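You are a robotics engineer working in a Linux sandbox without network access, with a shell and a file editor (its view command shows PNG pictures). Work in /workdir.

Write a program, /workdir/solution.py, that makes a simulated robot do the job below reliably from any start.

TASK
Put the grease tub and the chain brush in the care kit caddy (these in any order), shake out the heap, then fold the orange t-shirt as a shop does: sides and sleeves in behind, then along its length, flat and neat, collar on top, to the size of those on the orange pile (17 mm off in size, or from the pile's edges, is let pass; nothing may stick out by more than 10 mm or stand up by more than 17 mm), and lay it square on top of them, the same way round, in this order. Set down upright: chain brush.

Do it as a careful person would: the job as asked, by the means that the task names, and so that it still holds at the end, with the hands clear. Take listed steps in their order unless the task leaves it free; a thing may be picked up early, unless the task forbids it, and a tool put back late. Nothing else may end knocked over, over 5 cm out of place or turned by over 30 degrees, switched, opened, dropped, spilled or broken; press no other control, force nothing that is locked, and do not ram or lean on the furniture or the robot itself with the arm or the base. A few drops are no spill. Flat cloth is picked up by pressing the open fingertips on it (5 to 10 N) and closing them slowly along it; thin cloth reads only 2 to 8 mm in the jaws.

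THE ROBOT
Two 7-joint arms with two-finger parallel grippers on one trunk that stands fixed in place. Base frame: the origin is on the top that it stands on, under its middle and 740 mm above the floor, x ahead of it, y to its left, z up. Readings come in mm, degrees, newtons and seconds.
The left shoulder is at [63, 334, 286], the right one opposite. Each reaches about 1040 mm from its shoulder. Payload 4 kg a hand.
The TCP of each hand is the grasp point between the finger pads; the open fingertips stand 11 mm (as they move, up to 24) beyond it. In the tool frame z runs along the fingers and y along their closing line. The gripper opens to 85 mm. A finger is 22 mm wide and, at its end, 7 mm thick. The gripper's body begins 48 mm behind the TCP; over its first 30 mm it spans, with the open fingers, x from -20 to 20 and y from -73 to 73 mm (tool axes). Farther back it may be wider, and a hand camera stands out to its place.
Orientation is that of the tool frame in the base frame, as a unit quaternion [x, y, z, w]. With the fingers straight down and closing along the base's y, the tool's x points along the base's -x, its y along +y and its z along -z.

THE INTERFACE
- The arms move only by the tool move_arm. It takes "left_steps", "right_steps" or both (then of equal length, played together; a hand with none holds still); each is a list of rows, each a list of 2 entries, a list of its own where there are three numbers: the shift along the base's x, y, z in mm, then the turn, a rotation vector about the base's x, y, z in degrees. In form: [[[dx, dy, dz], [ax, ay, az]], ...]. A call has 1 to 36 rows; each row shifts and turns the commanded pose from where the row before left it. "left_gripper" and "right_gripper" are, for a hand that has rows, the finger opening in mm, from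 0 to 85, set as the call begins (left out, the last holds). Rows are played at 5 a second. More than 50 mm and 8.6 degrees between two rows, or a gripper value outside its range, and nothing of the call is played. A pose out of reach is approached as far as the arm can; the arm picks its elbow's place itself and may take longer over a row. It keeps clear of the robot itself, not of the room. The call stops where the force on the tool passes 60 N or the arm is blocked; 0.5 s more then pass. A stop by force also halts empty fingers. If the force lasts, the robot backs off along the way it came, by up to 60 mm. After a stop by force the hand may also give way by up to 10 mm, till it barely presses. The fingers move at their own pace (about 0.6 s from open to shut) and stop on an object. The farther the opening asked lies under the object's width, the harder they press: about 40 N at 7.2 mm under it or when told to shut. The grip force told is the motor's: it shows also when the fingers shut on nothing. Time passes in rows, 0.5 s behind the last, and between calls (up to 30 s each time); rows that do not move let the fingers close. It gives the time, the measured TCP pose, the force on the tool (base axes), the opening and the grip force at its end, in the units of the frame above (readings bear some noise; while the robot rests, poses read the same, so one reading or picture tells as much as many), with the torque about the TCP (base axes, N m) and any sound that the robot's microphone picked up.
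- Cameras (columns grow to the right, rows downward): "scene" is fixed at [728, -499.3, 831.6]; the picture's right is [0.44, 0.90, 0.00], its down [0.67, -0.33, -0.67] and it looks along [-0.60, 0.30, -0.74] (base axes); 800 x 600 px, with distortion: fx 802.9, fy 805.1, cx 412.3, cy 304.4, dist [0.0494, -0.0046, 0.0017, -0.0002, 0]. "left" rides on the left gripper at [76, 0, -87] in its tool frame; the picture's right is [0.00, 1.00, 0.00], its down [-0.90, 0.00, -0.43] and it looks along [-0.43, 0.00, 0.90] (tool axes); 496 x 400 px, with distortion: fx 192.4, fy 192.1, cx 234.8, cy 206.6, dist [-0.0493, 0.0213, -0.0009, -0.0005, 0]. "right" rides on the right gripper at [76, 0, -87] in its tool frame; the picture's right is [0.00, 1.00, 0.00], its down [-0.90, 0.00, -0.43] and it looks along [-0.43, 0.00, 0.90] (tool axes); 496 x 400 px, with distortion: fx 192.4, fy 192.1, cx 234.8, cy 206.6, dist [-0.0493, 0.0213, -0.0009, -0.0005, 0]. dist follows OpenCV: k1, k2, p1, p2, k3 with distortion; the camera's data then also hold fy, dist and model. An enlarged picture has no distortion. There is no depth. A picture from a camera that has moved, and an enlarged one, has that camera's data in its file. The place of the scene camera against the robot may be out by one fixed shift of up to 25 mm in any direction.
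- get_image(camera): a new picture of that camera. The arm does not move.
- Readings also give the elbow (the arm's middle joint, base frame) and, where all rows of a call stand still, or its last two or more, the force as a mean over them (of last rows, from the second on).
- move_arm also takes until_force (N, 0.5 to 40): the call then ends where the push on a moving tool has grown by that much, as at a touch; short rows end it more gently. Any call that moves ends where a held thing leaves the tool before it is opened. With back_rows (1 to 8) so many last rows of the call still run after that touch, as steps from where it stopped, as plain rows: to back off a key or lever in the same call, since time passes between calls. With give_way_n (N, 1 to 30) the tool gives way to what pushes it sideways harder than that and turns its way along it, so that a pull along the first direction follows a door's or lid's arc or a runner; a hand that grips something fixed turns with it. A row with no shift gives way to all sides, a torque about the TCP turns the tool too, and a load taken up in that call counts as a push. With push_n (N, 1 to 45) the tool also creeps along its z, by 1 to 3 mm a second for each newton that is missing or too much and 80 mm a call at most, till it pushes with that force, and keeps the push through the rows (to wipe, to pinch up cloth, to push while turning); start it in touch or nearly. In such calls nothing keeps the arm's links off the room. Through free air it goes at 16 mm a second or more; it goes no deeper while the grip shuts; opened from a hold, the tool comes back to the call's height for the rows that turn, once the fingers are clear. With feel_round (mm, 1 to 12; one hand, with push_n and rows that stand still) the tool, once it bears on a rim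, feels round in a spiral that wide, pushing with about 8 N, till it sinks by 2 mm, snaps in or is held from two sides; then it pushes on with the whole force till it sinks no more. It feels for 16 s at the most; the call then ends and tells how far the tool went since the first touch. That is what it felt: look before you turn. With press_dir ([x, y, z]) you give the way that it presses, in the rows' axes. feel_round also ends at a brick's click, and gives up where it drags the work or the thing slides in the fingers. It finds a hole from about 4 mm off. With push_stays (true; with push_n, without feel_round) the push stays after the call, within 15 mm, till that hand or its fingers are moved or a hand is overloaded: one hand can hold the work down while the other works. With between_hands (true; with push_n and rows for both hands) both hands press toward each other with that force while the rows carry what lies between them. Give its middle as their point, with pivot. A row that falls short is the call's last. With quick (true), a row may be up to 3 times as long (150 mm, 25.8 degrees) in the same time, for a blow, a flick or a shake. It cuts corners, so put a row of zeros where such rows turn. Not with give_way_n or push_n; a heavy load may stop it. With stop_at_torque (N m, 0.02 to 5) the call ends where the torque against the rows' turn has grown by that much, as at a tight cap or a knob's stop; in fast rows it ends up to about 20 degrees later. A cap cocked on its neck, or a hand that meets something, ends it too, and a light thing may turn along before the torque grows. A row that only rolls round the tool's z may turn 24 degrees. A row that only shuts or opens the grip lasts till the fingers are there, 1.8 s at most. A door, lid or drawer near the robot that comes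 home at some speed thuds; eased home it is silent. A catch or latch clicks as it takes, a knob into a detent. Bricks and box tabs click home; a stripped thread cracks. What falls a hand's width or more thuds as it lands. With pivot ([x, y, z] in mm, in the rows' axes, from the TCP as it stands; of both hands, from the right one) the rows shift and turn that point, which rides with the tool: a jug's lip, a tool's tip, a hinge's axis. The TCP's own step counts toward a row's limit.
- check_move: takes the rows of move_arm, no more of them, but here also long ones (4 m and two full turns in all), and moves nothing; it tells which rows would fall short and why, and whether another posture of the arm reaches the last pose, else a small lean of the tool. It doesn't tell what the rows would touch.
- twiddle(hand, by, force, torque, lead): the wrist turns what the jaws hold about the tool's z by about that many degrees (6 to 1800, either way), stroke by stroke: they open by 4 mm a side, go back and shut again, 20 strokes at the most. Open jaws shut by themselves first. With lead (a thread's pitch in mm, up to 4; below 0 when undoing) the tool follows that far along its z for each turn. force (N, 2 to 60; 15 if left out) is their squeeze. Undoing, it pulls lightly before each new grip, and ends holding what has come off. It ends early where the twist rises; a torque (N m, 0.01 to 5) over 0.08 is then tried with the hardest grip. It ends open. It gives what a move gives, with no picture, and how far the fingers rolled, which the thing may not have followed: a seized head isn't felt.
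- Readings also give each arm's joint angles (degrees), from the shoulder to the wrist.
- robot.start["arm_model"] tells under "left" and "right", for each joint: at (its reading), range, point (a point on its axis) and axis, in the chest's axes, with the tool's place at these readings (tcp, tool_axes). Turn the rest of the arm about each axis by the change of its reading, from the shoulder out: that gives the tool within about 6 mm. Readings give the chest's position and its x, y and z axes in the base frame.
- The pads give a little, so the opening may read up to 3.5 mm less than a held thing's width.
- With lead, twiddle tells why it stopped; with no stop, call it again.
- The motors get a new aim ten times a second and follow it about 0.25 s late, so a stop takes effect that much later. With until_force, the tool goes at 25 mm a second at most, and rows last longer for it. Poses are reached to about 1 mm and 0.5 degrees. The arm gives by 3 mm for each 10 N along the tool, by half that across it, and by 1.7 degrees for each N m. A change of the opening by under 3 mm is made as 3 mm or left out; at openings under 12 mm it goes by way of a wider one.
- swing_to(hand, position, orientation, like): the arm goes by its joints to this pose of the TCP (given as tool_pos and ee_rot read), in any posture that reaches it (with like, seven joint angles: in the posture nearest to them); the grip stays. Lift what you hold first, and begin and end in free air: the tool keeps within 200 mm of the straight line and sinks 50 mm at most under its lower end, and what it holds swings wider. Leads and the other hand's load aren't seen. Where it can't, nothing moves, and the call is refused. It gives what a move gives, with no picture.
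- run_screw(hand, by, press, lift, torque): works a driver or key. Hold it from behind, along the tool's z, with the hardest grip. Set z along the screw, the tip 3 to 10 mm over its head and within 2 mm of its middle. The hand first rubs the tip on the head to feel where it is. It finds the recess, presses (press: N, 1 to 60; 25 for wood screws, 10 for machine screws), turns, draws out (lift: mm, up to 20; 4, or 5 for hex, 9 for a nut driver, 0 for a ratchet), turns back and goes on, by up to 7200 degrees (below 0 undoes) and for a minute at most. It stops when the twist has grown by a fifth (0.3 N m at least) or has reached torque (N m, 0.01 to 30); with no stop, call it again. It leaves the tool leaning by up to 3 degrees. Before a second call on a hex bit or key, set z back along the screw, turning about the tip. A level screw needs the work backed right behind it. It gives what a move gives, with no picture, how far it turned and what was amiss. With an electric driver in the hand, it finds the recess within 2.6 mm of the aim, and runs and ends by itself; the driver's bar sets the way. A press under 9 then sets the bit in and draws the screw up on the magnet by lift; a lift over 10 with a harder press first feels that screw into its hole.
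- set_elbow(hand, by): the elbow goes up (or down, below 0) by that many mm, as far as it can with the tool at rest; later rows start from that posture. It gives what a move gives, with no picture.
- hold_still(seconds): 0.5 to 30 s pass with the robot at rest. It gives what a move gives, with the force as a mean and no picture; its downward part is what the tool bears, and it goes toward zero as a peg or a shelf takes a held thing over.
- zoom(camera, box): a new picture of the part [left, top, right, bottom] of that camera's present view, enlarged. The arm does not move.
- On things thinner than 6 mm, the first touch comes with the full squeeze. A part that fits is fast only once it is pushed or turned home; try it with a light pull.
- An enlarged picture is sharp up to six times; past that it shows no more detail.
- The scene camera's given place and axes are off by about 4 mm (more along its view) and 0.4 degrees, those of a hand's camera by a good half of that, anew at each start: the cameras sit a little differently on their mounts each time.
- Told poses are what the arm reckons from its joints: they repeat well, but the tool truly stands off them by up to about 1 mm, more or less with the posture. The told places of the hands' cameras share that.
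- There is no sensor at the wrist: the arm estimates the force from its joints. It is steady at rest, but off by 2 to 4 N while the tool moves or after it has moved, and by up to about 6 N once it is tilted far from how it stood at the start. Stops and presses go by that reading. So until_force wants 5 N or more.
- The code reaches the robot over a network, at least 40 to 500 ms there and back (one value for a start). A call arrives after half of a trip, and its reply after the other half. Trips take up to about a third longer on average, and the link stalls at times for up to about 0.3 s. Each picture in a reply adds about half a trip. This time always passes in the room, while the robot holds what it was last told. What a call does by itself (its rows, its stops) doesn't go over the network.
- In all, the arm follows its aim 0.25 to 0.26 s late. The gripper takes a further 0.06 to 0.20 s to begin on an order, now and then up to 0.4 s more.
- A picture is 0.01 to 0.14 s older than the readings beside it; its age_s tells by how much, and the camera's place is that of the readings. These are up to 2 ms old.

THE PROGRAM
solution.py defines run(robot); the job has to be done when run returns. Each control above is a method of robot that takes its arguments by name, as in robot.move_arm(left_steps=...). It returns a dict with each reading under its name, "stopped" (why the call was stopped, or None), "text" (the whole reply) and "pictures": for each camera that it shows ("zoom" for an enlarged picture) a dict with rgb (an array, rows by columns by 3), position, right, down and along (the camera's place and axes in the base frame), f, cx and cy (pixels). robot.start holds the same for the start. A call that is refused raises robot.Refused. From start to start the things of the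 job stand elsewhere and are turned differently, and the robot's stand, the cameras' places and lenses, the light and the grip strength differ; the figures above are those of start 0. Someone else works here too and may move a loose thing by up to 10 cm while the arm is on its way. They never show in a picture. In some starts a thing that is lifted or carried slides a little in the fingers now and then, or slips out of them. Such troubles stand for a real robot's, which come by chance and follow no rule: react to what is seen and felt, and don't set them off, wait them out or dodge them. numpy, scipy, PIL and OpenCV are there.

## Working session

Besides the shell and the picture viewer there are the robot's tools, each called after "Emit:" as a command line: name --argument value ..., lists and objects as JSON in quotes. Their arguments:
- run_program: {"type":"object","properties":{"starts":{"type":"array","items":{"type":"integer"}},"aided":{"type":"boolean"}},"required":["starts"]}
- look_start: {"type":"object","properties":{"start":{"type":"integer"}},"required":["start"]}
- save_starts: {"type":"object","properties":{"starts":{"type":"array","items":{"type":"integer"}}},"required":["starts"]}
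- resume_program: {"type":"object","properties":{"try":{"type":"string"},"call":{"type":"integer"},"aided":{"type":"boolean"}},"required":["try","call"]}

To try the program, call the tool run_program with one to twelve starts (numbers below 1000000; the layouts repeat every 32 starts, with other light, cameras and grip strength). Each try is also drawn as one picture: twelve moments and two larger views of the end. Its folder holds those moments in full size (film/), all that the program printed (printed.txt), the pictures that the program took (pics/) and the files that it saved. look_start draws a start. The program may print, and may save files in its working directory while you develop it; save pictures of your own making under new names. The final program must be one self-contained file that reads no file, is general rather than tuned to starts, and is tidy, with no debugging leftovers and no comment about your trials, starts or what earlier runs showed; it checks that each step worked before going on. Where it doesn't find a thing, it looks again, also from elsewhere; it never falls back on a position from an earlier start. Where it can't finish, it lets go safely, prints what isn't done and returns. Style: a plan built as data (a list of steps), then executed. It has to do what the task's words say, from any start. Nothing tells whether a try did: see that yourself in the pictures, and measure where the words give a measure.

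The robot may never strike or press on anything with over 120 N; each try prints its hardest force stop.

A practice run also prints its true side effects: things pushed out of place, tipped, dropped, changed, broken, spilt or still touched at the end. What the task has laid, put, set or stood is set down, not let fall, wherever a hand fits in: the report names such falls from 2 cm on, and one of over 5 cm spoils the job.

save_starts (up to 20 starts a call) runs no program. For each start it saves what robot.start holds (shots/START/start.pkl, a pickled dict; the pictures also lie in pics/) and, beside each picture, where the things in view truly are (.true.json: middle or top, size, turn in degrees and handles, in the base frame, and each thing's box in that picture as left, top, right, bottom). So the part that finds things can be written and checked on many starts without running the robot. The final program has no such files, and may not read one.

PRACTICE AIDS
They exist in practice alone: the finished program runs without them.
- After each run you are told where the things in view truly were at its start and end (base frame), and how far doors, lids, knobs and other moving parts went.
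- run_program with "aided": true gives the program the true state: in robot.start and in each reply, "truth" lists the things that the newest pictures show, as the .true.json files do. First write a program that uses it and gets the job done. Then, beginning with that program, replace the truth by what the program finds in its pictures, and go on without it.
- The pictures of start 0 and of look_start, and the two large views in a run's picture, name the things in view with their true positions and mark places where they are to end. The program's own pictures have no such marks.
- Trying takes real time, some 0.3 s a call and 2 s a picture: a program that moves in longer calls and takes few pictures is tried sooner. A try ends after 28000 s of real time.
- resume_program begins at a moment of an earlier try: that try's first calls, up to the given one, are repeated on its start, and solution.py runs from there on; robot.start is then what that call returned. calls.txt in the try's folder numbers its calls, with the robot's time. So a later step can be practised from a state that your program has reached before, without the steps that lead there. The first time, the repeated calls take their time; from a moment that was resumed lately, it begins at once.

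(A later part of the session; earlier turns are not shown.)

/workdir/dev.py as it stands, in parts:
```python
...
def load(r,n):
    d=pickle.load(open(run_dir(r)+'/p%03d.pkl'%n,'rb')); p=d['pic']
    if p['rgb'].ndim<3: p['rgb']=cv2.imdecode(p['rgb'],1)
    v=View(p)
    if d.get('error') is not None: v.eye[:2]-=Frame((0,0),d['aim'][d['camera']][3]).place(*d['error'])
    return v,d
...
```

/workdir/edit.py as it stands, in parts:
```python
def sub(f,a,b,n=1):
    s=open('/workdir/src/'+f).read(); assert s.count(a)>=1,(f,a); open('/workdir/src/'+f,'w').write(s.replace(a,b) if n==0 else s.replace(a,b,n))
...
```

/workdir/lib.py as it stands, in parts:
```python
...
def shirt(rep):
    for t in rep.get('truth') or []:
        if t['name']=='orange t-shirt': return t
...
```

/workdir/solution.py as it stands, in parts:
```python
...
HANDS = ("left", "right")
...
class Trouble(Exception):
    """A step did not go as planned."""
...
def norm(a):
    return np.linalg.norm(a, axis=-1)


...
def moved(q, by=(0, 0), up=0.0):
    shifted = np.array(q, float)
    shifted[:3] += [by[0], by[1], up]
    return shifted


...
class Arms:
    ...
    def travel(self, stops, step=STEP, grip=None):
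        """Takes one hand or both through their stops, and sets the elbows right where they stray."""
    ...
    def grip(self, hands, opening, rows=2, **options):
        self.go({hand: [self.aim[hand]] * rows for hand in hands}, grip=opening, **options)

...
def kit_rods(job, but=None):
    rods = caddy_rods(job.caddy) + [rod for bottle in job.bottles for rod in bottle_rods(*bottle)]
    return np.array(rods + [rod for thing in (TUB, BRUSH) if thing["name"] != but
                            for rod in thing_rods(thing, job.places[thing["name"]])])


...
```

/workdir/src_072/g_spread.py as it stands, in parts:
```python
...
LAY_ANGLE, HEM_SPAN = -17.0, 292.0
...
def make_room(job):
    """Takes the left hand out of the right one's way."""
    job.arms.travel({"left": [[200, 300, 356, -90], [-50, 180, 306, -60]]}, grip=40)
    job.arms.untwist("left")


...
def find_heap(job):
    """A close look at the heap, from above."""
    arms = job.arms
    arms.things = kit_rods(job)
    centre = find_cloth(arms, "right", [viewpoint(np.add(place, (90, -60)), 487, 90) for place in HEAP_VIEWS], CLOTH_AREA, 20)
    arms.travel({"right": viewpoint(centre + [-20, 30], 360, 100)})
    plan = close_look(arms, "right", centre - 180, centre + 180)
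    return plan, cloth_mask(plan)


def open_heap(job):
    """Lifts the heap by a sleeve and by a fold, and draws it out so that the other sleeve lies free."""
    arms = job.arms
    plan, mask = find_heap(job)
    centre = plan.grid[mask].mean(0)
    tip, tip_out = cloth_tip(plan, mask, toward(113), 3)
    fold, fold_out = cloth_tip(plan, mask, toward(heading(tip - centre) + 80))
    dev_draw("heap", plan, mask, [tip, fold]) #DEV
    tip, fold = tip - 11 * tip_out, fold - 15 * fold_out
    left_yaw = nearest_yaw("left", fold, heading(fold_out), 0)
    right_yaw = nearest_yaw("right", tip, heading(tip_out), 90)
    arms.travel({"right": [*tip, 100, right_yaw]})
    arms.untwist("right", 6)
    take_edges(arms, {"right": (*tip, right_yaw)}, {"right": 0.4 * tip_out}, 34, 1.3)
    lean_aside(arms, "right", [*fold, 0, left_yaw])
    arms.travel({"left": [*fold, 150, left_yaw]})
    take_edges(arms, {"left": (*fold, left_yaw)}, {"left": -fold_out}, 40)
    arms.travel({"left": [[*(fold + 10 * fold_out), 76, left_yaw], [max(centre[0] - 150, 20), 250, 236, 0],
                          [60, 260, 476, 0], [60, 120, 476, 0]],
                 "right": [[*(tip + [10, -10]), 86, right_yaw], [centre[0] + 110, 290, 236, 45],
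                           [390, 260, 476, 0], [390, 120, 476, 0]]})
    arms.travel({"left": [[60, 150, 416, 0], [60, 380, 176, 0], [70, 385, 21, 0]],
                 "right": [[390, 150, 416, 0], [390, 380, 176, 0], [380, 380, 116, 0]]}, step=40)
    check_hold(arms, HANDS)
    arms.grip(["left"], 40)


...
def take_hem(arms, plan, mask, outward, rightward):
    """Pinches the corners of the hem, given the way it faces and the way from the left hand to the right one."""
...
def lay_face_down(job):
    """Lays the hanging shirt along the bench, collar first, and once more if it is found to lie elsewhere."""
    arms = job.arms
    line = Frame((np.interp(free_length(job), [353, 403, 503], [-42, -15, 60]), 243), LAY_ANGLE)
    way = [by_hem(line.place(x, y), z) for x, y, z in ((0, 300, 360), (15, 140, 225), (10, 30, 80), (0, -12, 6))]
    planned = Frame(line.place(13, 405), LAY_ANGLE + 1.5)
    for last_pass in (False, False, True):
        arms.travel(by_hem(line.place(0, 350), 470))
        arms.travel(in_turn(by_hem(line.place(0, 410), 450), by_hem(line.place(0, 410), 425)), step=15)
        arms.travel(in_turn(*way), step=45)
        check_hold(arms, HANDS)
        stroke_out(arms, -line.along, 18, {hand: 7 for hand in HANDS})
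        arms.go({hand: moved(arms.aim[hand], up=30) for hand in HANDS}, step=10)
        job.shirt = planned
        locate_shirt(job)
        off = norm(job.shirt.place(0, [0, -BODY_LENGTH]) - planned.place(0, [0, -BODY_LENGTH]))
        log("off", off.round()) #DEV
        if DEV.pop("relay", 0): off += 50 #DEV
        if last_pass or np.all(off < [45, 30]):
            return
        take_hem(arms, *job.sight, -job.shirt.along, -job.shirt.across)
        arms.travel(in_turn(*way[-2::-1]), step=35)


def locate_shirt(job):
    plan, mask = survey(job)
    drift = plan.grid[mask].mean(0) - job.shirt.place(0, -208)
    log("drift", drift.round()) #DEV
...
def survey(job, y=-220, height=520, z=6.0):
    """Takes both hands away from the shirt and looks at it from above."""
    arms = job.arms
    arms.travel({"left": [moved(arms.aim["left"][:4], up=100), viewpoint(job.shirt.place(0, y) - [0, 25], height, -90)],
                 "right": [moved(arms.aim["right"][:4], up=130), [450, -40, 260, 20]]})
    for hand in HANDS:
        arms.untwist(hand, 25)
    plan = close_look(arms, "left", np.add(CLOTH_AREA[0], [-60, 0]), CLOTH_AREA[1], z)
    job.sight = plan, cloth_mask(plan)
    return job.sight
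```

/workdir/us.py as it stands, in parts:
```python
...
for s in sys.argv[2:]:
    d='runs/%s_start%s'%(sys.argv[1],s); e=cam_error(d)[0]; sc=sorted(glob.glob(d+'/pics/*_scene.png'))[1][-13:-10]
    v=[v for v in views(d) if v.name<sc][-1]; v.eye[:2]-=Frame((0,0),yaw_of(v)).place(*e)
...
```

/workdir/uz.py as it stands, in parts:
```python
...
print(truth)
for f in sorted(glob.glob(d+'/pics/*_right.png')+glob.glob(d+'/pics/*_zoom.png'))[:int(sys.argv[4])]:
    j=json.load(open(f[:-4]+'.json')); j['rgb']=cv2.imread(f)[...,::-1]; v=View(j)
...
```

View /workdir/v/b.png

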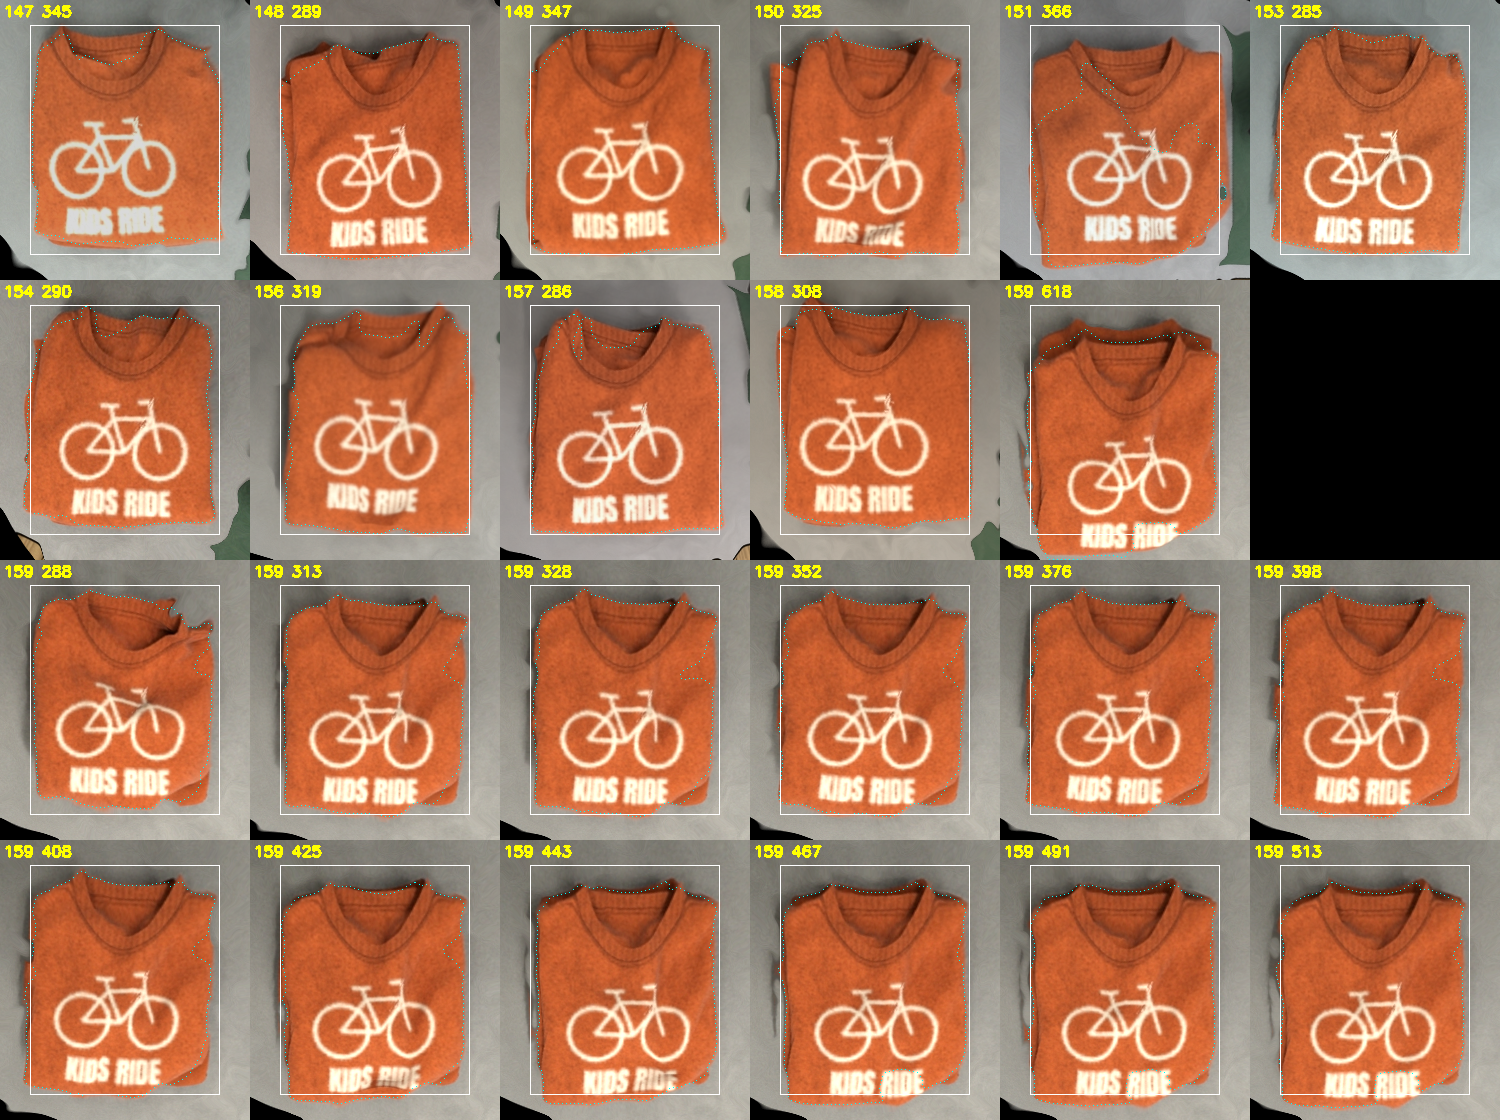

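View /workdir/runs/074_start152/film.png

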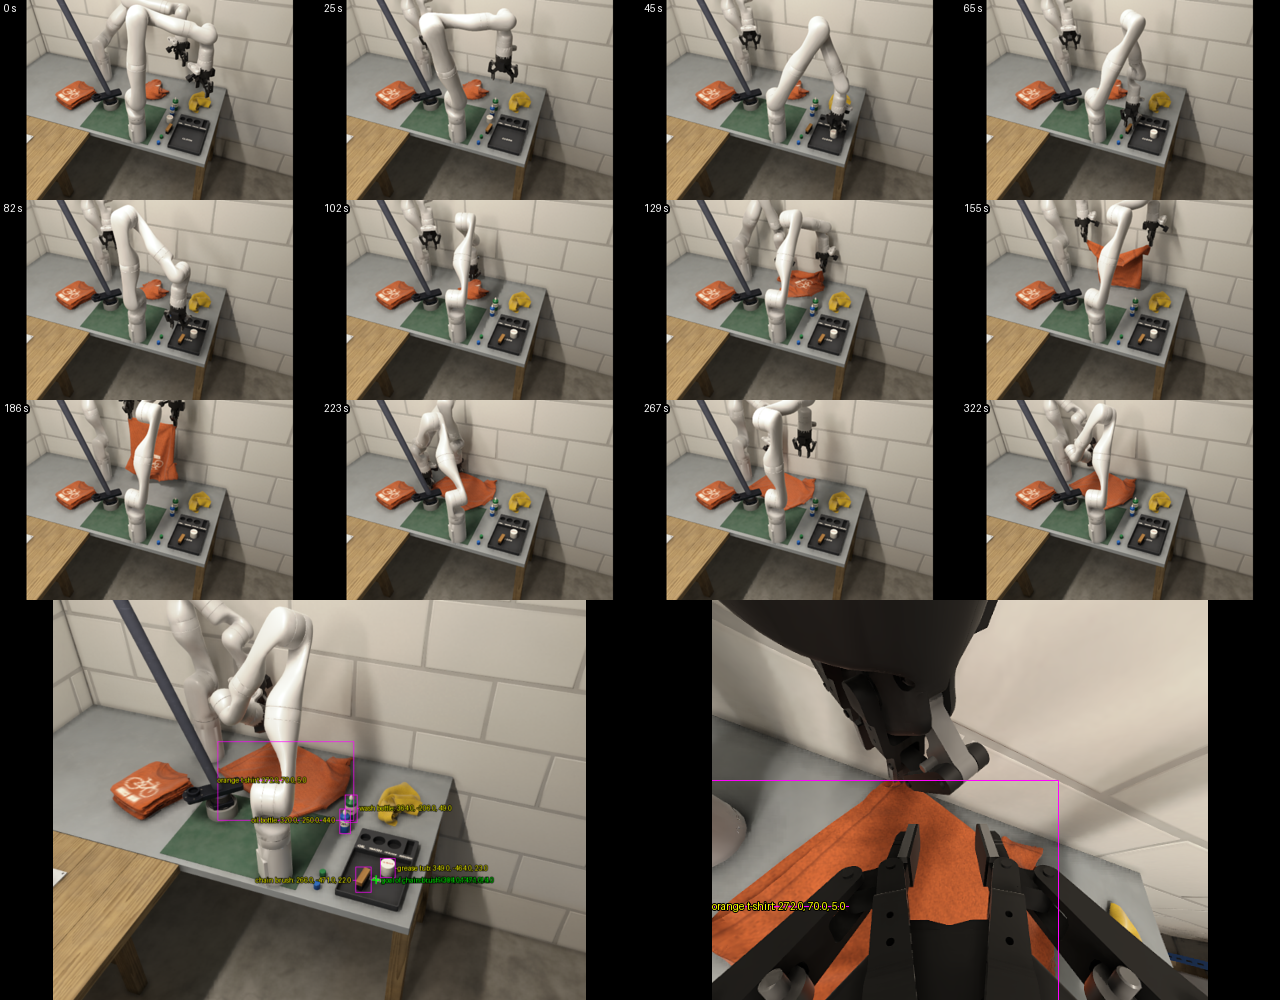

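```bash
cd /workdir; python3 - <<'EOF'
import cv2,glob,numpy as np
from dev import *
import json
ims=[]
for s in (151,159,147,148,150,156,157,158):
    d='runs/074_start%d/pics/'%s
    f=sorted(glob.glob(d+'*_scene.png'))[-1]; im=cv2.imread(f)[0:400,400:800].copy(); cv2.putText(im,'%d %s'%(s,f[-13:-10]),(3,16),0,0.6,(0,255,255),2); ims.append(im)
rows=[np.hstack(ims[:4]),np.hstack(ims[4:])]
ims=[]
for s in (151,159):
    d='runs/074_start%d/pics/'%s
    n=int(sorted(glob.glob(d+'*_scene.png'))[-1][-13:-10])
    z=[f for f in sorted(glob.glob(d+'*_zoom.png')) if int(f[-12:-9])<n]
    ims.append(cv2.resize(cv2.imread(z[-1]),(400,330)))
z=sorted(glob.glob('runs/074_start152/pics/*_zoom.png'))
ims+= [cv2.resize(cv2.imread(f),(400,330)) for f in z[-4:-2]]
cv2.imwrite('v/a.png',np.vstack(rows+[np.hstack(ims)]))
EOF
grep -n "def take_edges" -A32 src/d_handling.py; grep -n "^WALL\|WALL *=\|LAY_ANGLE.*=" src/*.py
```

```text
61:def take_edges(arms, spots, inward, opening=32, least=0.6, from_outside=False, depths=(0, 6, 13)):
62-    """Pinches the cloth's edge and lifts it a little; a hand that has missed it tries again, farther in.
63-    With from_outside, the inner fingers stay where they are while the hands shut."""
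64-    missing = list(spots)
65-    for depth in depths:
66-        reach_down(arms, {hand: (*(spots[hand][:2] + depth * inward[hand]), spots[hand][2]) for hand in missing}, opening)
67-        if from_outside:
68-            for gap in (*np.arange(opening - 10, 10, -9.5), 0):
69-                arms.go({hand: moved(arms.aim[hand], 5 * inward[hand]) for hand in missing}, grip=gap)
70-        else:
71-            arms.grip(missing, 0)
72-        with contextlib.suppress(Slip):
73-            arms.go({hand: [moved(arms.aim[hand], up=10)] for hand in missing}, step=5)
74-        missing = [hand for hand in spots if not holds_cloth(arms, hand) or arms.gap(hand) < least and not depth]
75-        if not missing:
76-            return
77-        log("pinch missed", missing) #DEV
78-        arms.grip(missing, opening)
79-    raise Trouble("the cloth's edge could not be pinched")
80-
81-
82-def holds_cloth(arms, hand):
83-    return 0.6 < arms.gap(hand) < 20
84-
85-
86-def check_hold(arms, hands):
87-    if not all(holds_cloth(arms, hand) for hand in hands):
88-        raise Slip("the cloth has slipped from the fingers")
89-
90-
91-def stroke_out(arms, direction, length, levels):
92-    """Lets go, and strokes down the edge that stood between the fingers."""
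93-    arms.grip(levels, 24)
src/a_geometry.py:19:WALL, ELBOW_WIDTH = 450.0, 78.0
src/g_spread.py:8:LAY_ANGLE, HEM_SPAN = -17.0, 292.0
src/g_spread.py:108:def by_hem(centre, z, turn=LAY_ANGLE - 90, width=HEM_SPAN):
```

View /workdir/v/a.png

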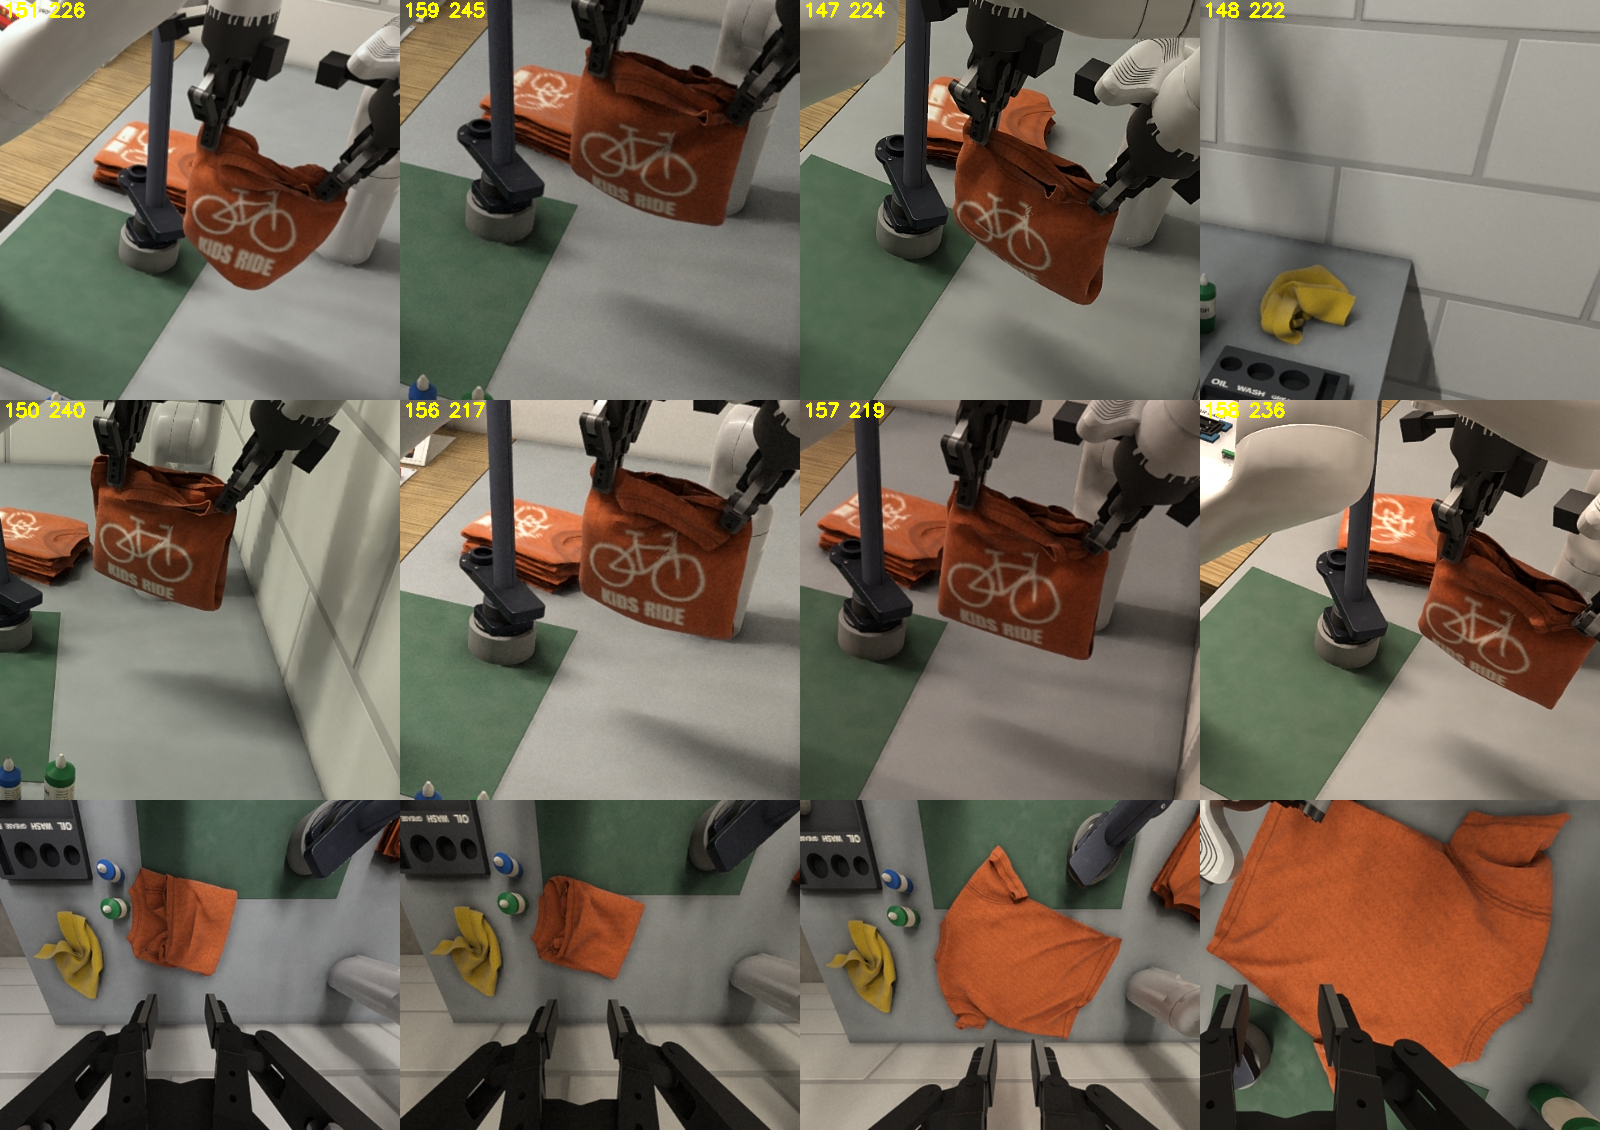

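```bash
cd /workdir; cp -r src src_074; python3 - <<'EOF'
from edit import *
sub('g_spread.py',"LAY_ANGLE, HEM_SPAN = -17.0, 292.0","LAY_ANGLE, HEM_SPAN = -17.0, 292.0\nPARKED = {\"left\": [-50, 180, 306, -60], \"right\": [450, -40, 260, 20]}")
sub('g_spread.py',"""[[200, 300, 356, -90], [-50, 180, 306, -60]]}, grip=40)""","""[[200, 300, 356, -90], PARKED["left"]]}, grip=40)""")
sub('g_spread.py',"""up=130), [450, -40, 260, 20]]})
    for hand in HANDS:""","""up=130), PARKED["right"]]})
    for hand in HANDS:""")
sub('g_spread.py',"""    \"\"\"A close look at the heap, from above.\"\"\"
    arms = job.arms
    arms.things = kit_rods(job)
""","""    \"\"\"A close look at the heap, from above, with the left hand out of the way.\"\"\"
    arms = job.arms
    arms.things = kit_rods(job)
    if norm(arms.aim["left"][:3] - PARKED["left"][:3]) > 40:
        arms.travel({"right": [moved(arms.aim["right"][:4], up=max(230 - arms.aim["right"][2], 0)), PARKED["right"]]})
        make_room(job)
""")
sub('g_spread.py',"""    tip, fold = tip - 11 * tip_out, fold - 15 * fold_out
""","""    tip, fold = tip - 11 * tip_out, fold - 15 * fold_out
    if tip[0] < 20:
        raise Trouble("the shirt lies too near the left arm for the right hand to take it")
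""")
sub('g_spread.py',"""        take_hem(arms, *job.sight, -job.shirt.along, -job.shirt.across)
        arms.travel""","""        try:
            take_hem(arms, *job.sight, -job.shirt.along, -job.shirt.across)
        except Trouble:
            arms.grip(HANDS, 32)
            locate_shirt(job)
            return
        arms.travel""")
sub('g_spread.py',"and once more if it is found to lie elsewhere.","and once more if it lies elsewhere and its hem can be taken.")
EOF
./final.sh; python3 unused.py; diff runs/074_start147/solution.py solution.py; python3 -c "import solution as S,numpy as np; print(S.norm(np.array([-50,180,300.])-S.PARKED['left'][:3]))"; grep -n "^class.*Trouble" solution.py; python3 - <<'EOF'
import glob,json,numpy as np,re
us=[]
for f in glob.glob('/workdir/shots/*/pics/*scene.true.json')+glob.glob('/workdir/shots/*/*scene.true.json'):
    t=json.load(open(f)); t=t if isinstance(t,list) else t.get('things',t)
    for o in (t if isinstance(t,list) else t.values()):
        if isinstance(o,dict) and o.get('name')=='orange t-shirt':
            for k,v in o.items():
                if 'corner' in k: c=np.array(v)[3]; us.append(round((c[0]-c[1])/2**.5))
print(sorted(us)[:6],len(us))
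EOF
```

```text
1844 solution.py
unused run
long lines []
[]
1154a1155
> PARKED = {"left": [-50, 180, 306, -60], "right": [450, -40, 260, 20]}
1173c1174
<     job.arms.travel({"left": [[200, 300, 356, -90], [-50, 180, 306, -60]]}, grip=40)
---
>     job.arms.travel({"left": [[200, 300, 356, -90], PARKED["left"]]}, grip=40)
1183c1184
<     """A close look at the heap, from above."""
---
>     """A close look at the heap, from above, with the left hand out of the way."""
1185a1187,1189
>     if norm(arms.aim["left"][:3] - PARKED["left"][:3]) > 40:
>         arms.travel({"right": [moved(arms.aim["right"][:4], up=max(230 - arms.aim["right"][2], 0)), PARKED["right"]]})
>         make_room(job)
1199a1204,1205
>     if tip[0] < 20:
>         raise Trouble("the shirt lies too near the left arm for the right hand to take it")
1270c1276
<     """Lays the hanging shirt along the bench, collar first, and once more if it is found to lie elsewhere."""
---
>     """Lays the hanging shirt along the bench, collar first, and once more if it lies elsewhere and its hem can be taken."""
1287c1293,1298
<         take_hem(arms, *job.sight, -job.shirt.along, -job.shirt.across)
---
>         try:
>             take_hem(arms, *job.sight, -job.shirt.along, -job.shirt.across)
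>         except Trouble:
>             arms.grip(HANDS, 32)
>             locate_shirt(job)
>             return
1305c1316
<                  "right": [moved(arms.aim["right"][:4], up=130), [450, -40, 260, 20]]})
---
>                  "right": [moved(arms.aim["right"][:4], up=130), PARKED["right"]]})
6.0
27:class Trouble(Exception):
31:class Slip(Trouble):
35:class Spoilt(Trouble):
39:class OutOfReach(Trouble):
[124, 144, 148, 151, 153, 158] 70
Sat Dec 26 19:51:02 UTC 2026
```

Emit:
run_program --starts '[160,161,162,163,164,165,166,167,168,169]'

```text
start 160: the program ran to its end; ended at 535 s after 307 calls; force stops 0; side effects: none; picture: runs/075_start160/film.png
truly, at the start (base frame, mm): grease tub middle [244.0, -254.0, 19.0], turned -53.0 degrees; care kit caddy top [268.0, -436.0, 4.0], turned -45.0 degrees; chain brush middle [182.0, -317.0, 18.0], turned -50.0 degrees; orange t-shirt middle [267.0, 55.0, 22.0], its own corners (two of the hem, then the upper outer ends) [[224.0, 89.0, 3.0], [274.0, 54.0, 2.0], [227.0, -3.0, 1.0], [350.0, 146.0, 2.0]], the middle of its top edge [320.0, 30.0, 2.0], 22% lying open; yellow polishing cloth middle [482.0, -190.0, 16.0], its own corners [[506.0, -205.0, 1.0], [440.0, -266.0, 1.0], [548.0, -249.0, 48.0], [583.0, -112.0, 1.0]], 27% lying open; wash bottle middle [329.0, -170.0, 49.0], turned -45.0 degrees; care kit caddy middle [299.0, -405.0, 11.0], turned -45.0 degrees; oil bottle middle [285.0, -214.0, 44.0], turned -45.0 degrees; bottle cap middle [142.0, -357.0, 10.0], turned -45.0 degrees; bottle cap middle [108.0, -391.0, 10.0], turned -45.0 degrees
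truly, at the end (base frame, mm): grease tub middle [320.0, -431.0, 23.0], turned -53.0 degrees; care kit caddy top [268.0, -436.0, 4.0], turned -45.0 degrees; chain brush middle [234.0, -437.0, 22.0], turned -50.0 degrees; orange t-shirt middle [-258.0, 284.0, 74.0], its own corners (two of the hem, then the upper outer ends) [[-216.0, 333.0, 69.0], [-163.0, 298.0, 71.0], [-264.0, 307.0, 68.0], [-280.0, 339.0, 73.0]], the middle of its top edge [-150.0, 339.0, 64.0], 29% lying open; folded orange t-shirt middle [-239.0, 292.0, 52.0], turned -61.0 degrees; folded orange t-shirt middle [-227.0, 292.0, 31.0], turned -60.0 degrees; folded orange t-shirt middle [-237.0, 294.0, 10.0], turned -62.0 degrees; wash bottle middle [329.0, -170.0, 49.0], turned -45.0 degrees; oil bottle middle [285.0, -214.0, 44.0], turned -45.0 degrees; yellow polishing cloth middle [482.0, -190.0, 16.0], its own corners [[506.0, -205.0, 1.0], [440.0, -266.0, 1.0], [548.0, -249.0, 48.0], [583.0, -112.0, 1.0]], 27% lying open
Done: the tub and the brush are in the caddy, and the folded shirt lies on the pile.

start 161: the program ran to its end; ended at 540 s after 279 calls; force stops 0; side effects: none; picture: runs/075_start161/film.png
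truly, at the start (base frame, mm): grease tub middle [354.0, -360.0, 19.0], turned -55.0 degrees; care kit caddy top [374.0, -542.0, 4.0], turned -45.0 degrees; chain brush middle [296.0, -424.0, 18.0], turned -60.0 degrees; orange t-shirt middle [402.0, -88.0, 22.0], its own corners (two of the hem, then the upper outer ends) [[354.0, -59.0, 3.0], [409.0, -89.0, 2.0], [368.0, -150.0, 1.0], [473.0, 12.0, 2.0]], the middle of its top edge [457.0, -107.0, 2.0], 22% lying open; care kit caddy middle [405.0, -511.0, 11.0], turned -45.0 degrees; oil bottle middle [391.0, -320.0, 44.0], turned -45.0 degrees; wash bottle middle [435.0, -276.0, 49.0], turned -45.0 degrees; bottle cap middle [248.0, -463.0, 10.0], turned -45.0 degrees; bottle cap middle [214.0, -497.0, 10.0], turned -45.0 degrees; yellow polishing cloth middle [588.0, -296.0, 16.0], its own corners [[612.0, -311.0, 1.0], [546.0, -372.0, 1.0], [654.0, -356.0, 48.0], [689.0, -218.0, 1.0]], 27% lying open
truly, at the end (base frame, mm): grease tub middle [423.0, -530.0, 23.0], turned -55.0 degrees; care kit caddy top [374.0, -542.0, 4.0], turned -45.0 degrees; chain brush middle [339.0, -538.0, 22.0], turned -59.0 degrees; orange t-shirt middle [-201.0, 68.0, 75.0], its own corners (two of the hem, then the upper outer ends) [[-157.0, 122.0, 74.0], [-147.0, 85.0, 77.0], [-157.0, 117.0, 75.0], [-174.0, 94.0, 88.0]], the middle of its top edge [-100.0, 134.0, 64.0], 27% lying open; folded orange t-shirt middle [-184.0, 82.0, 52.0], turned -53.0 degrees; folded orange t-shirt middle [-171.0, 83.0, 31.0], turned -52.0 degrees; folded orange t-shirt middle [-178.0, 82.0, 10.0], turned -54.0 degrees; wash bottle middle [435.0, -276.0, 49.0], turned -45.0 degrees; oil bottle middle [391.0, -320.0, 44.0], turned -45.0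 degrees
Done: the tub and the brush are in the caddy, and the folded shirt lies on the pile.

start 162: the program ran to its end; ended at 479 s after 263 calls; force stops 0; side effects: none; picture: runs/075_start162/film.png
truly, at the start (base frame, mm): grease tub middle [289.0, -304.0, 19.0], turned -46.0 degrees; care kit caddy top [304.0, -471.0, 4.0], turned -45.0 degrees; chain brush middle [212.0, -334.0, 18.0], turned -53.0 degrees; orange t-shirt middle [325.0, 12.0, 22.0], its own corners (two of the hem, then the upper outer ends) [[270.0, 20.0, 3.0], [331.0, 15.0, 2.0], [319.0, -57.0, 1.0], [350.0, 133.0, 2.0]], the middle of its top edge [382.0, 17.0, 2.0], 22% lying open; wash bottle middle [364.0, -206.0, 49.0], turned -45.0 degrees; oil bottle middle [320.0, -250.0, 44.0], turned -45.0 degrees; yellow polishing cloth middle [517.0, -225.0, 16.0], its own corners [[541.0, -240.0, 1.0], [476.0, -301.0, 1.0], [583.0, -285.0, 48.0], [618.0, -147.0, 1.0]], 27% lying open; care kit caddy middle [335.0, -440.0, 11.0], turned -45.0 degrees; bottle cap middle [178.0, -392.0, 10.0], turned -45.0 degrees
truly, at the end (base frame, mm): grease tub middle [352.0, -463.0, 23.0], turned -42.0 degrees; care kit caddy top [304.0, -471.0, 4.0], turned -45.0 degrees; chain brush middle [266.0, -470.0, 22.0], turned -54.0 degrees; orange t-shirt middle [-167.0, 197.0, 74.0], its own corners (two of the hem, then the upper outer ends) [[-120.0, 255.0, 70.0], [-82.0, 193.0, 68.0], [-93.0, 202.0, 79.0], [-114.0, 221.0, 84.0]], the middle of its top edge [-49.0, 243.0, 65.0], 29% lying open; folded orange t-shirt middle [-153.0, 199.0, 52.0], turned -69.0 degrees; folded orange t-shirt middle [-145.0, 201.0, 31.0], turned -68.0 degrees; folded orange t-shirt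 middle [-155.0, 205.0, 10.0], turned -71.0 degrees; wash bottle middle [364.0, -206.0, 49.0], turned -45.0 degrees; oil bottle middle [320.0, -250.0, 44.0], turned -45.0 degrees
Done: the tub and the brush are in the caddy, and the folded shirt lies on the pile.

start 163: the program ran to its end; ended at 616 s after 305 calls; force stops 0; side effects: none; picture: runs/075_start163/film.png
truly, at the start (base frame, mm): grease tub middle [246.0, -273.0, 19.0], turned -40.0 degrees; care kit caddy top [268.0, -436.0, 4.0], turned -45.0 degrees; chain brush middle [191.0, -322.0, 18.0], turned -43.0 degrees; orange t-shirt middle [372.0, 0.0, 22.0], its own corners (two of the hem, then the upper outer ends) [[321.0, 22.0, 3.0], [379.0, 1.0, 2.0], [347.0, -66.0, 1.0], [429.0, 109.0, 2.0]], the middle of its top edge [429.0, -11.0, 2.0], 22% lying open; wash bottle middle [329.0, -170.0, 49.0], turned -45.0 degrees; care kit caddy middle [299.0, -405.0, 11.0], turned -45.0 degrees; yellow polishing cloth middle [482.0, -190.0, 16.0], its own corners [[506.0, -205.0, 1.0], [440.0, -266.0, 1.0], [548.0, -249.0, 48.0], [583.0, -112.0, 1.0]], 27% lying open; oil bottle middle [285.0, -214.0, 44.0], turned -45.0 degrees
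truly, at the end (base frame, mm): grease tub middle [320.0, -430.0, 23.0], turned -40.0 degrees; care kit caddy top [268.0, -436.0, 4.0], turned -45.0 degrees; chain brush middle [235.0, -433.0, 22.0], turned -46.0 degrees; orange t-shirt middle [-221.0, 222.0, 75.0], its own corners (two of the hem, then the upper outer ends) [[-195.0, 292.0, 68.0], [-169.0, 262.0, 72.0], [-236.0, 256.0, 69.0], [-191.0, 199.0, 78.0]], the middle of its top edge [-132.0, 313.0, 64.0], 27% lying open; folded orange t-shirt middle [-212.0, 234.0, 52.0], turned -45.0 degrees; folded orange t-shirt middle [-202.0, 243.0, 31.0], turned -44.0 degrees; folded orange t-shirt middle [-211.0, 239.0, 10.0], turned -46.0 degrees; wash bottle middle [329.0, -170.0, 49.0], turned -45.0 degrees; oil bottle middle [285.0, -214.0, 44.0], turned -45.0 degrees; yellow polishing cloth middle [482.0, -190.0, 16.0], its own corners [[506.0, -205.0, 1.0], [440.0, -266.0, 1.0], [548.0, -249.0, 48.0], [583.0, -112.0, 1.0]], 27% lying open
Done: the tub and the brush are in the caddy, and the folded shirt lies on the pile.

start 164: the program ran to its end; ended at 575 s after 287 calls; force stops 0; side effects: none; picture: runs/075_start164/film.png
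truly, at the start (base frame, mm): grease tub middle [284.0, -301.0, 19.0], turned -38.0 degrees; care kit caddy top [304.0, -471.0, 4.0], turned -45.0 degrees; chain brush middle [210.0, -347.0, 18.0], turned -47.0 degrees; orange t-shirt middle [338.0, 0.0, 22.0], its own corners (two of the hem, then the upper outer ends) [[293.0, 32.0, 3.0], [346.0, 0.0, 2.0], [302.0, -59.0, 1.0], [416.0, 96.0, 2.0]], the middle of its top edge [392.0, -21.0, 2.0], 22% lying open; wash bottle middle [364.0, -206.0, 49.0], turned -45.0 degrees; yellow polishing cloth middle [517.0, -226.0, 16.0], its own corners [[541.0, -240.0, 1.0], [475.0, -301.0, 1.0], [583.0, -285.0, 48.0], [618.0, -148.0, 1.0]], 27% lying open; care kit caddy middle [334.0, -441.0, 11.0], turned -45.0 degrees; oil bottle middle [320.0, -250.0, 44.0], turned -45.0 degrees
truly, at the end (base frame, mm): grease tub middle [355.0, -461.0, 23.0], turned -37.0 degrees; care kit caddy top [304.0, -471.0, 4.0], turned -45.0 degrees; chain brush middle [268.0, -464.0, 22.0], turned -49.0 degrees; orange t-shirt middle [-243.0, 112.0, 74.0], its own corners (two of the hem, then the upper outer ends) [[-213.0, 194.0, 66.0], [-178.0, 144.0, 73.0], [-262.0, 146.0, 67.0], [-230.0, 91.0, 72.0]], the middle of its top edge [-158.0, 196.0, 64.0], 27% lying open; folded orange t-shirt middle [-231.0, 123.0, 52.0], turned -43.0 degrees; folded orange t-shirt middle [-223.0, 132.0, 31.0], turned -42.0 degrees; folded orange t-shirt middle [-230.0, 129.0, 10.0], turned -45.0 degrees; wash bottle middle [364.0, -206.0, 49.0], turned -45.0 degrees; oil bottle middle [320.0, -250.0, 44.0], turned -45.0 degrees
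Done: the tub and the brush are in the caddy, and the folded shirt lies on the pile.

start 165: the program ran to its end; ended at 524 s after 268 calls; force stops 0; side effects: none; picture: runs/075_start165/film.png
truly, at the start (base frame, mm): grease tub middle [275.0, -295.0, 19.0], turned -45.0 degrees; care kit caddy top [304.0, -471.0, 4.0], turned -45.0 degrees; chain brush middle [236.0, -365.0, 18.0], turned -43.0 degrees; orange t-shirt middle [350.0, 29.0, 22.0], its own corners (two of the hem, then the upper outer ends) [[310.0, 68.0, 3.0], [357.0, 27.0, 2.0], [304.0, -24.0, 1.0], [442.0, 111.0, 1.0]], the middle of its top edge [400.0, -1.0, 2.0], 22% lying open; wash bottle middle [364.0, -206.0, 49.0], turned -45.0 degrees; yellow polishing cloth middle [517.0, -225.0, 16.0], its own corners [[541.0, -240.0, 1.0], [476.0, -301.0, 1.0], [583.0, -285.0, 48.0], [618.0, -147.0, 1.0]], 27% lying open; oil bottle middle [320.0, -250.0, 44.0], turned -45.0 degrees; care kit caddy middle [335.0, -440.0, 11.0], turned -45.0 degrees; bottle cap middle [178.0, -392.0, 10.0], turned -45.0 degrees; bottle cap middle [144.0, -426.0, 10.0], turned -45.0 degrees
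truly, at the end (base frame, mm): grease tub middle [355.0, -467.0, 23.0], turned -45.0 degrees; care kit caddy top [304.0, -471.0, 4.0], turned -45.0 degrees; chain brush middle [269.0, -472.0, 22.0], turned -43.0 degrees; orange t-shirt middle [-215.0, 99.0, 74.0], its own corners (two of the hem, then the upper outer ends) [[-194.0, 159.0, 66.0], [-134.0, 143.0, 67.0], [-227.0, 134.0, 81.0], [-165.0, 119.0, 86.0]], the middle of its top edge [-130.0, 186.0, 67.0], 28% lying open; folded orange t-shirt middle [-206.0, 112.0, 52.0], turned -42.0 degrees; folded orange t-shirt middle [-198.0, 122.0, 31.0], turned -41.0 degrees; folded orange t-shirt middle [-205.0, 120.0, 10.0], turned -43.0 degrees; wash bottle middle [364.0, -206.0, 49.0], turned -45.0 degrees; oil bottle middle [320.0, -250.0, 44.0], turned -45.0 degrees
Done: the tub and the brush are in the caddy, and the folded shirt lies on the pile.

start 166: the program ran to its end; ended at 47 s after 36 calls; force stops 0; side effects: none; picture: runs/075_start166/film.png
truly, at the start (base frame, mm): grease tub middle [278.0, -289.0, 19.0], turned -22.0 degrees; care kit caddy top [304.0, -471.0, 4.0], turned -45.0 degrees; chain brush middle [235.0, -355.0, 18.0], turned -61.0 degrees; orange t-shirt middle [308.0, -2.0, 22.0], its own corners (two of the hem, then the upper outer ends) [[259.0, 24.0, 3.0], [315.0, -2.0, 2.0], [279.0, -66.0, 1.0], [373.0, 103.0, 2.0]], the middle of its top edge [364.0, -17.0, 2.0], 22% lying open; care kit caddy middle [335.0, -440.0, 11.0], turned -45.0 degrees; wash bottle middle [364.0, -206.0, 49.0], turned -45.0 degrees; yellow polishing cloth middle [517.0, -225.0, 16.0], its own corners [[541.0, -240.0, 1.0], [476.0, -301.0, 1.0], [583.0, -285.0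, 48.0], [618.0, -147.0, 1.0]], 27% lying open; oil bottle middle [320.0, -250.0, 44.0], turned -45.0 degrees; bottle cap middle [178.0, -392.0, 10.0], turned -45.0 degrees; bottle cap middle [144.0, -426.0, 10.0], turned -45.0 degrees
truly, at the end (base frame, mm): grease tub middle [278.0, -289.0, 19.0], turned -22.0 degrees; care kit caddy top [304.0, -471.0, 4.0], turned -45.0 degrees; chain brush middle [235.0, -355.0, 18.0], turned -61.0 degrees; orange t-shirt middle [308.0, -2.0, 22.0], its own corners (two of the hem, then the upper outer ends) [[259.0, 24.0, 3.0], [315.0, -2.0, 2.0], [279.0, -66.0, 1.0], [373.0, 103.0, 2.0]], the middle of its top edge [364.0, -17.0, 2.0], 22% lying open; folded orange t-shirt middle [-162.0, 221.0, 52.0], turned -35.0 degrees; folded orange t-shirt middle [-158.0, 233.0, 31.0], turned -34.0 degrees; oil bottle middle [320.0, -250.0, 44.0], turned -45.0 degrees; wash bottle middle [364.0, -206.0, 49.0], turned -45.0 degrees; care kit caddy middle [335.0, -440.0, 11.0], turned -45.0 degrees; folded orange t-shirt middle [-165.0, 231.0, 10.0], turned -37.0 degrees; bottle cap middle [178.0, -392.0, 10.0], turned -45.0 degrees; bottle cap middle [144.0, -426.0, 10.0], turned -45.0 degrees
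Could not find the care kit: the caddy, the tub or the brush is not in view.
Could not find the care kit: the caddy, the tub or the brush is not in view.
Could not find the care kit: the caddy, the tub or the brush is not in view.
Not done: find the care kit; put the grease tub in the caddy; see that the chain brush stands; put the chain brush in the caddy; leave the chain brush upright; open the heap; shake the shirt by its sleeves; shake the shirt by its hem; lay the shirt face down; stretch the sleeves; fold the first side in; fold the second side in; fold the shirt along its length; find the pile; make room at the shirt's shoulders; lift the folded shirt; lay the shirt on the pile; pat the shirt flat; smooth the collar; draw the shirt square; pat down what still stands up; get the shirt square and flat on the pile.

start 167: the program ran to its end; ended at 560 s after 306 calls; force stops 0; side effects: none; picture: runs/075_start167/film.png
truly, at the start (base frame, mm): grease tub middle [277.0, -294.0, 19.0], turned -50.0 degrees; care kit caddy top [304.0, -471.0, 4.0], turned -45.0 degrees; chain brush middle [234.0, -350.0, 18.0], turned -46.0 degrees; orange t-shirt middle [399.0, -14.0, 22.0], its own corners (two of the hem, then the upper outer ends) [[343.0, -14.0, 3.0], [405.0, -11.0, 2.0], [403.0, -84.0, 1.0], [407.0, 109.0, 2.0]], the middle of its top edge [455.0, -1.0, 2.0], 22% lying open; care kit caddy middle [335.0, -440.0, 11.0], turned -45.0 degrees; wash bottle middle [364.0, -206.0, 49.0], turned -45.0 degrees; oil bottle middle [320.0, -250.0, 44.0], turned -45.0 degrees; bottle cap middle [178.0, -392.0, 10.0], turned -45.0 degrees; yellow polishing cloth middle [517.0, -225.0, 16.0], its own corners [[541.0, -240.0, 1.0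], [476.0, -301.0, 1.0], [583.0, -285.0, 48.0], [618.0, -147.0, 1.0]], 27% lying open; bottle cap middle [144.0, -426.0, 10.0], turned -45.0 degrees
truly, at the end (base frame, mm): grease tub middle [351.0, -464.0, 23.0], turned -52.0 degrees; care kit caddy top [304.0, -471.0, 4.0], turned -45.0 degrees; chain brush middle [268.0, -468.0, 22.0], turned -46.0 degrees; orange t-shirt middle [-239.0, 135.0, 74.0], its own corners (two of the hem, then the upper outer ends) [[-188.0, 192.0, 71.0], [-171.0, 156.0, 67.0], [-224.0, 176.0, 73.0], [-190.0, 121.0, 81.0]], the middle of its top edge [-142.0, 180.0, 64.0], 26% lying open; folded orange t-shirt middle [-223.0, 143.0, 52.0], turned -58.0 degrees; folded orange t-shirt middle [-210.0, 142.0, 31.0], turned -56.0 degrees; folded orange t-shirt middle [-219.0, 144.0, 10.0], turned -59.0 degrees; wash bottle middle [364.0, -206.0, 49.0], turned -45.0 degrees; oil bottle middle [320.0, -250.0, 44.0], turned -45.0 degrees
Could not put the grease tub in the caddy: the grease tub is not in the jaws.
Done: the tub and the brush are in the caddy, and the folded shirt lies on the pile.

start 168: the program ran to its end; ended at 474 s after 256 calls; force stops 0; side effects: none; picture: runs/075_start168/film.png
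truly, at the start (base frame, mm): grease tub middle [302.0, -320.0, 19.0], turned -44.0 degrees; care kit caddy top [339.0, -507.0, 4.0], turned -45.0 degrees; chain brush middle [260.0, -393.0, 18.0], turned -39.0 degrees; orange t-shirt middle [348.0, -29.0, 22.0], its own corners (two of the hem, then the upper outer ends) [[299.0, -3.0, 3.0], [355.0, -29.0, 2.0], [319.0, -93.0, 1.0], [412.0, 76.0, 2.0]], the middle of its top edge [404.0, -44.0, 2.0], 22% lying open; wash bottle middle [400.0, -241.0, 49.0], turned -45.0 degrees; care kit caddy middle [370.0, -476.0, 11.0], turned -45.0 degrees; oil bottle middle [356.0, -285.0, 44.0], turned -45.0 degrees; yellow polishing cloth middle [553.0, -261.0, 16.0], its own corners [[576.0, -275.0, 1.0], [511.0, -337.0, 1.0], [618.0, -320.0, 48.0], [653.0, -183.0, 1.0]], 27% lying open; bottle cap middle [213.0, -428.0, 10.0], turned -45.0 degrees; bottle cap middle [179.0, -462.0, 10.0], turned -45.0 degrees
truly, at the end (base frame, mm): grease tub middle [390.0, -499.0, 23.0], turned -45.0 degrees; care kit caddy top [339.0, -507.0, 4.0], turned -45.0 degrees; chain brush middle [306.0, -504.0, 22.0], turned -39.0 degrees; orange t-shirt middle [-204.0, 115.0, 76.0], its own corners (two of the hem, then the upper outer ends) [[-145.0, 215.0, 67.0], [-143.0, 99.0, 69.0], [-180.0, 147.0, 67.0], [-149.0, 97.0, 77.0]], the middle of its top edge [-88.0, 155.0, 64.0], 28% lying open; folded orange t-shirt middle [-188.0, 120.0, 52.0], turned -69.0 degrees; folded orange t-shirt middle [-181.0, 123.0, 31.0], turned -68.0 degrees; folded orange t-shirt middle [-190.0, 126.0, 10.0], turned -70.0 degrees; wash bottle middle [400.0, -241.0, 49.0], turned -45.0 degrees; oil bottle middle [356.0, -285.0, 44.0], turned -45.0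 degrees
Done: the tub and the brush are in the caddy, and the folded shirt lies on the pile.

start 169: the program ran to its end; ended at 570 s after 272 calls; force stops 0; side effects: none; picture: runs/075_start169/film.png
truly, at the start (base frame, mm): grease tub middle [285.0, -294.0, 19.0], turned -27.0 degrees; care kit caddy top [304.0, -471.0, 4.0], turned -45.0 degrees; chain brush middle [216.0, -347.0, 18.0], turned -57.0 degrees; orange t-shirt middle [384.0, -10.0, 22.0], its own corners (two of the hem, then the upper outer ends) [[329.0, -1.0, 3.0], [391.0, -8.0, 2.0], [376.0, -80.0, 1.0], [412.0, 110.0, 2.0]], the middle of its top edge [442.0, -7.0, 2.0], 22% lying open; care kit caddy middle [335.0, -440.0, 11.0], turned -45.0 degrees; wash bottle middle [364.0, -206.0, 49.0], turned -45.0 degrees; yellow polishing cloth middle [517.0, -225.0, 16.0], its own corners [[541.0, -240.0, 1.0], [476.0, -301.0, 1.0], [583.0, -285.0, 48.0], [618.0, -147.0, 1.0]], 27% lying open; oil bottle middle [320.0, -250.0, 44.0], turned -45.0 degrees
truly, at the end (base frame, mm): grease tub middle [352.0, -464.0, 23.0], turned -27.0 degrees; care kit caddy top [304.0, -471.0, 4.0], turned -45.0 degrees; chain brush middle [267.0, -470.0, 22.0], turned -57.0 degrees; orange t-shirt middle [-234.0, 224.0, 74.0], its own corners (two of the hem, then the upper outer ends) [[-173.0, 284.0, 67.0], [-137.0, 218.0, 76.0], [-251.0, 237.0, 70.0], [-225.0, 191.0, 72.0]], the middle of its top edge [-132.0, 269.0, 65.0], 28% lying open; folded orange t-shirt middle [-220.0, 228.0, 52.0], turned -61.0 degrees; folded orange t-shirt middle [-208.0, 227.0, 31.0], turned -60.0 degrees; folded orange t-shirt middle [-218.0, 230.0, 10.0], turned -63.0 degrees; wash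 bottle middle [364.0, -206.0, 49.0], turned -45.0 degrees; oil bottle middle [320.0, -250.0, 44.0], turned -45.0 degrees
Done: the tub and the brush are in the caddy, and the folded shirt lies on the pile.
```

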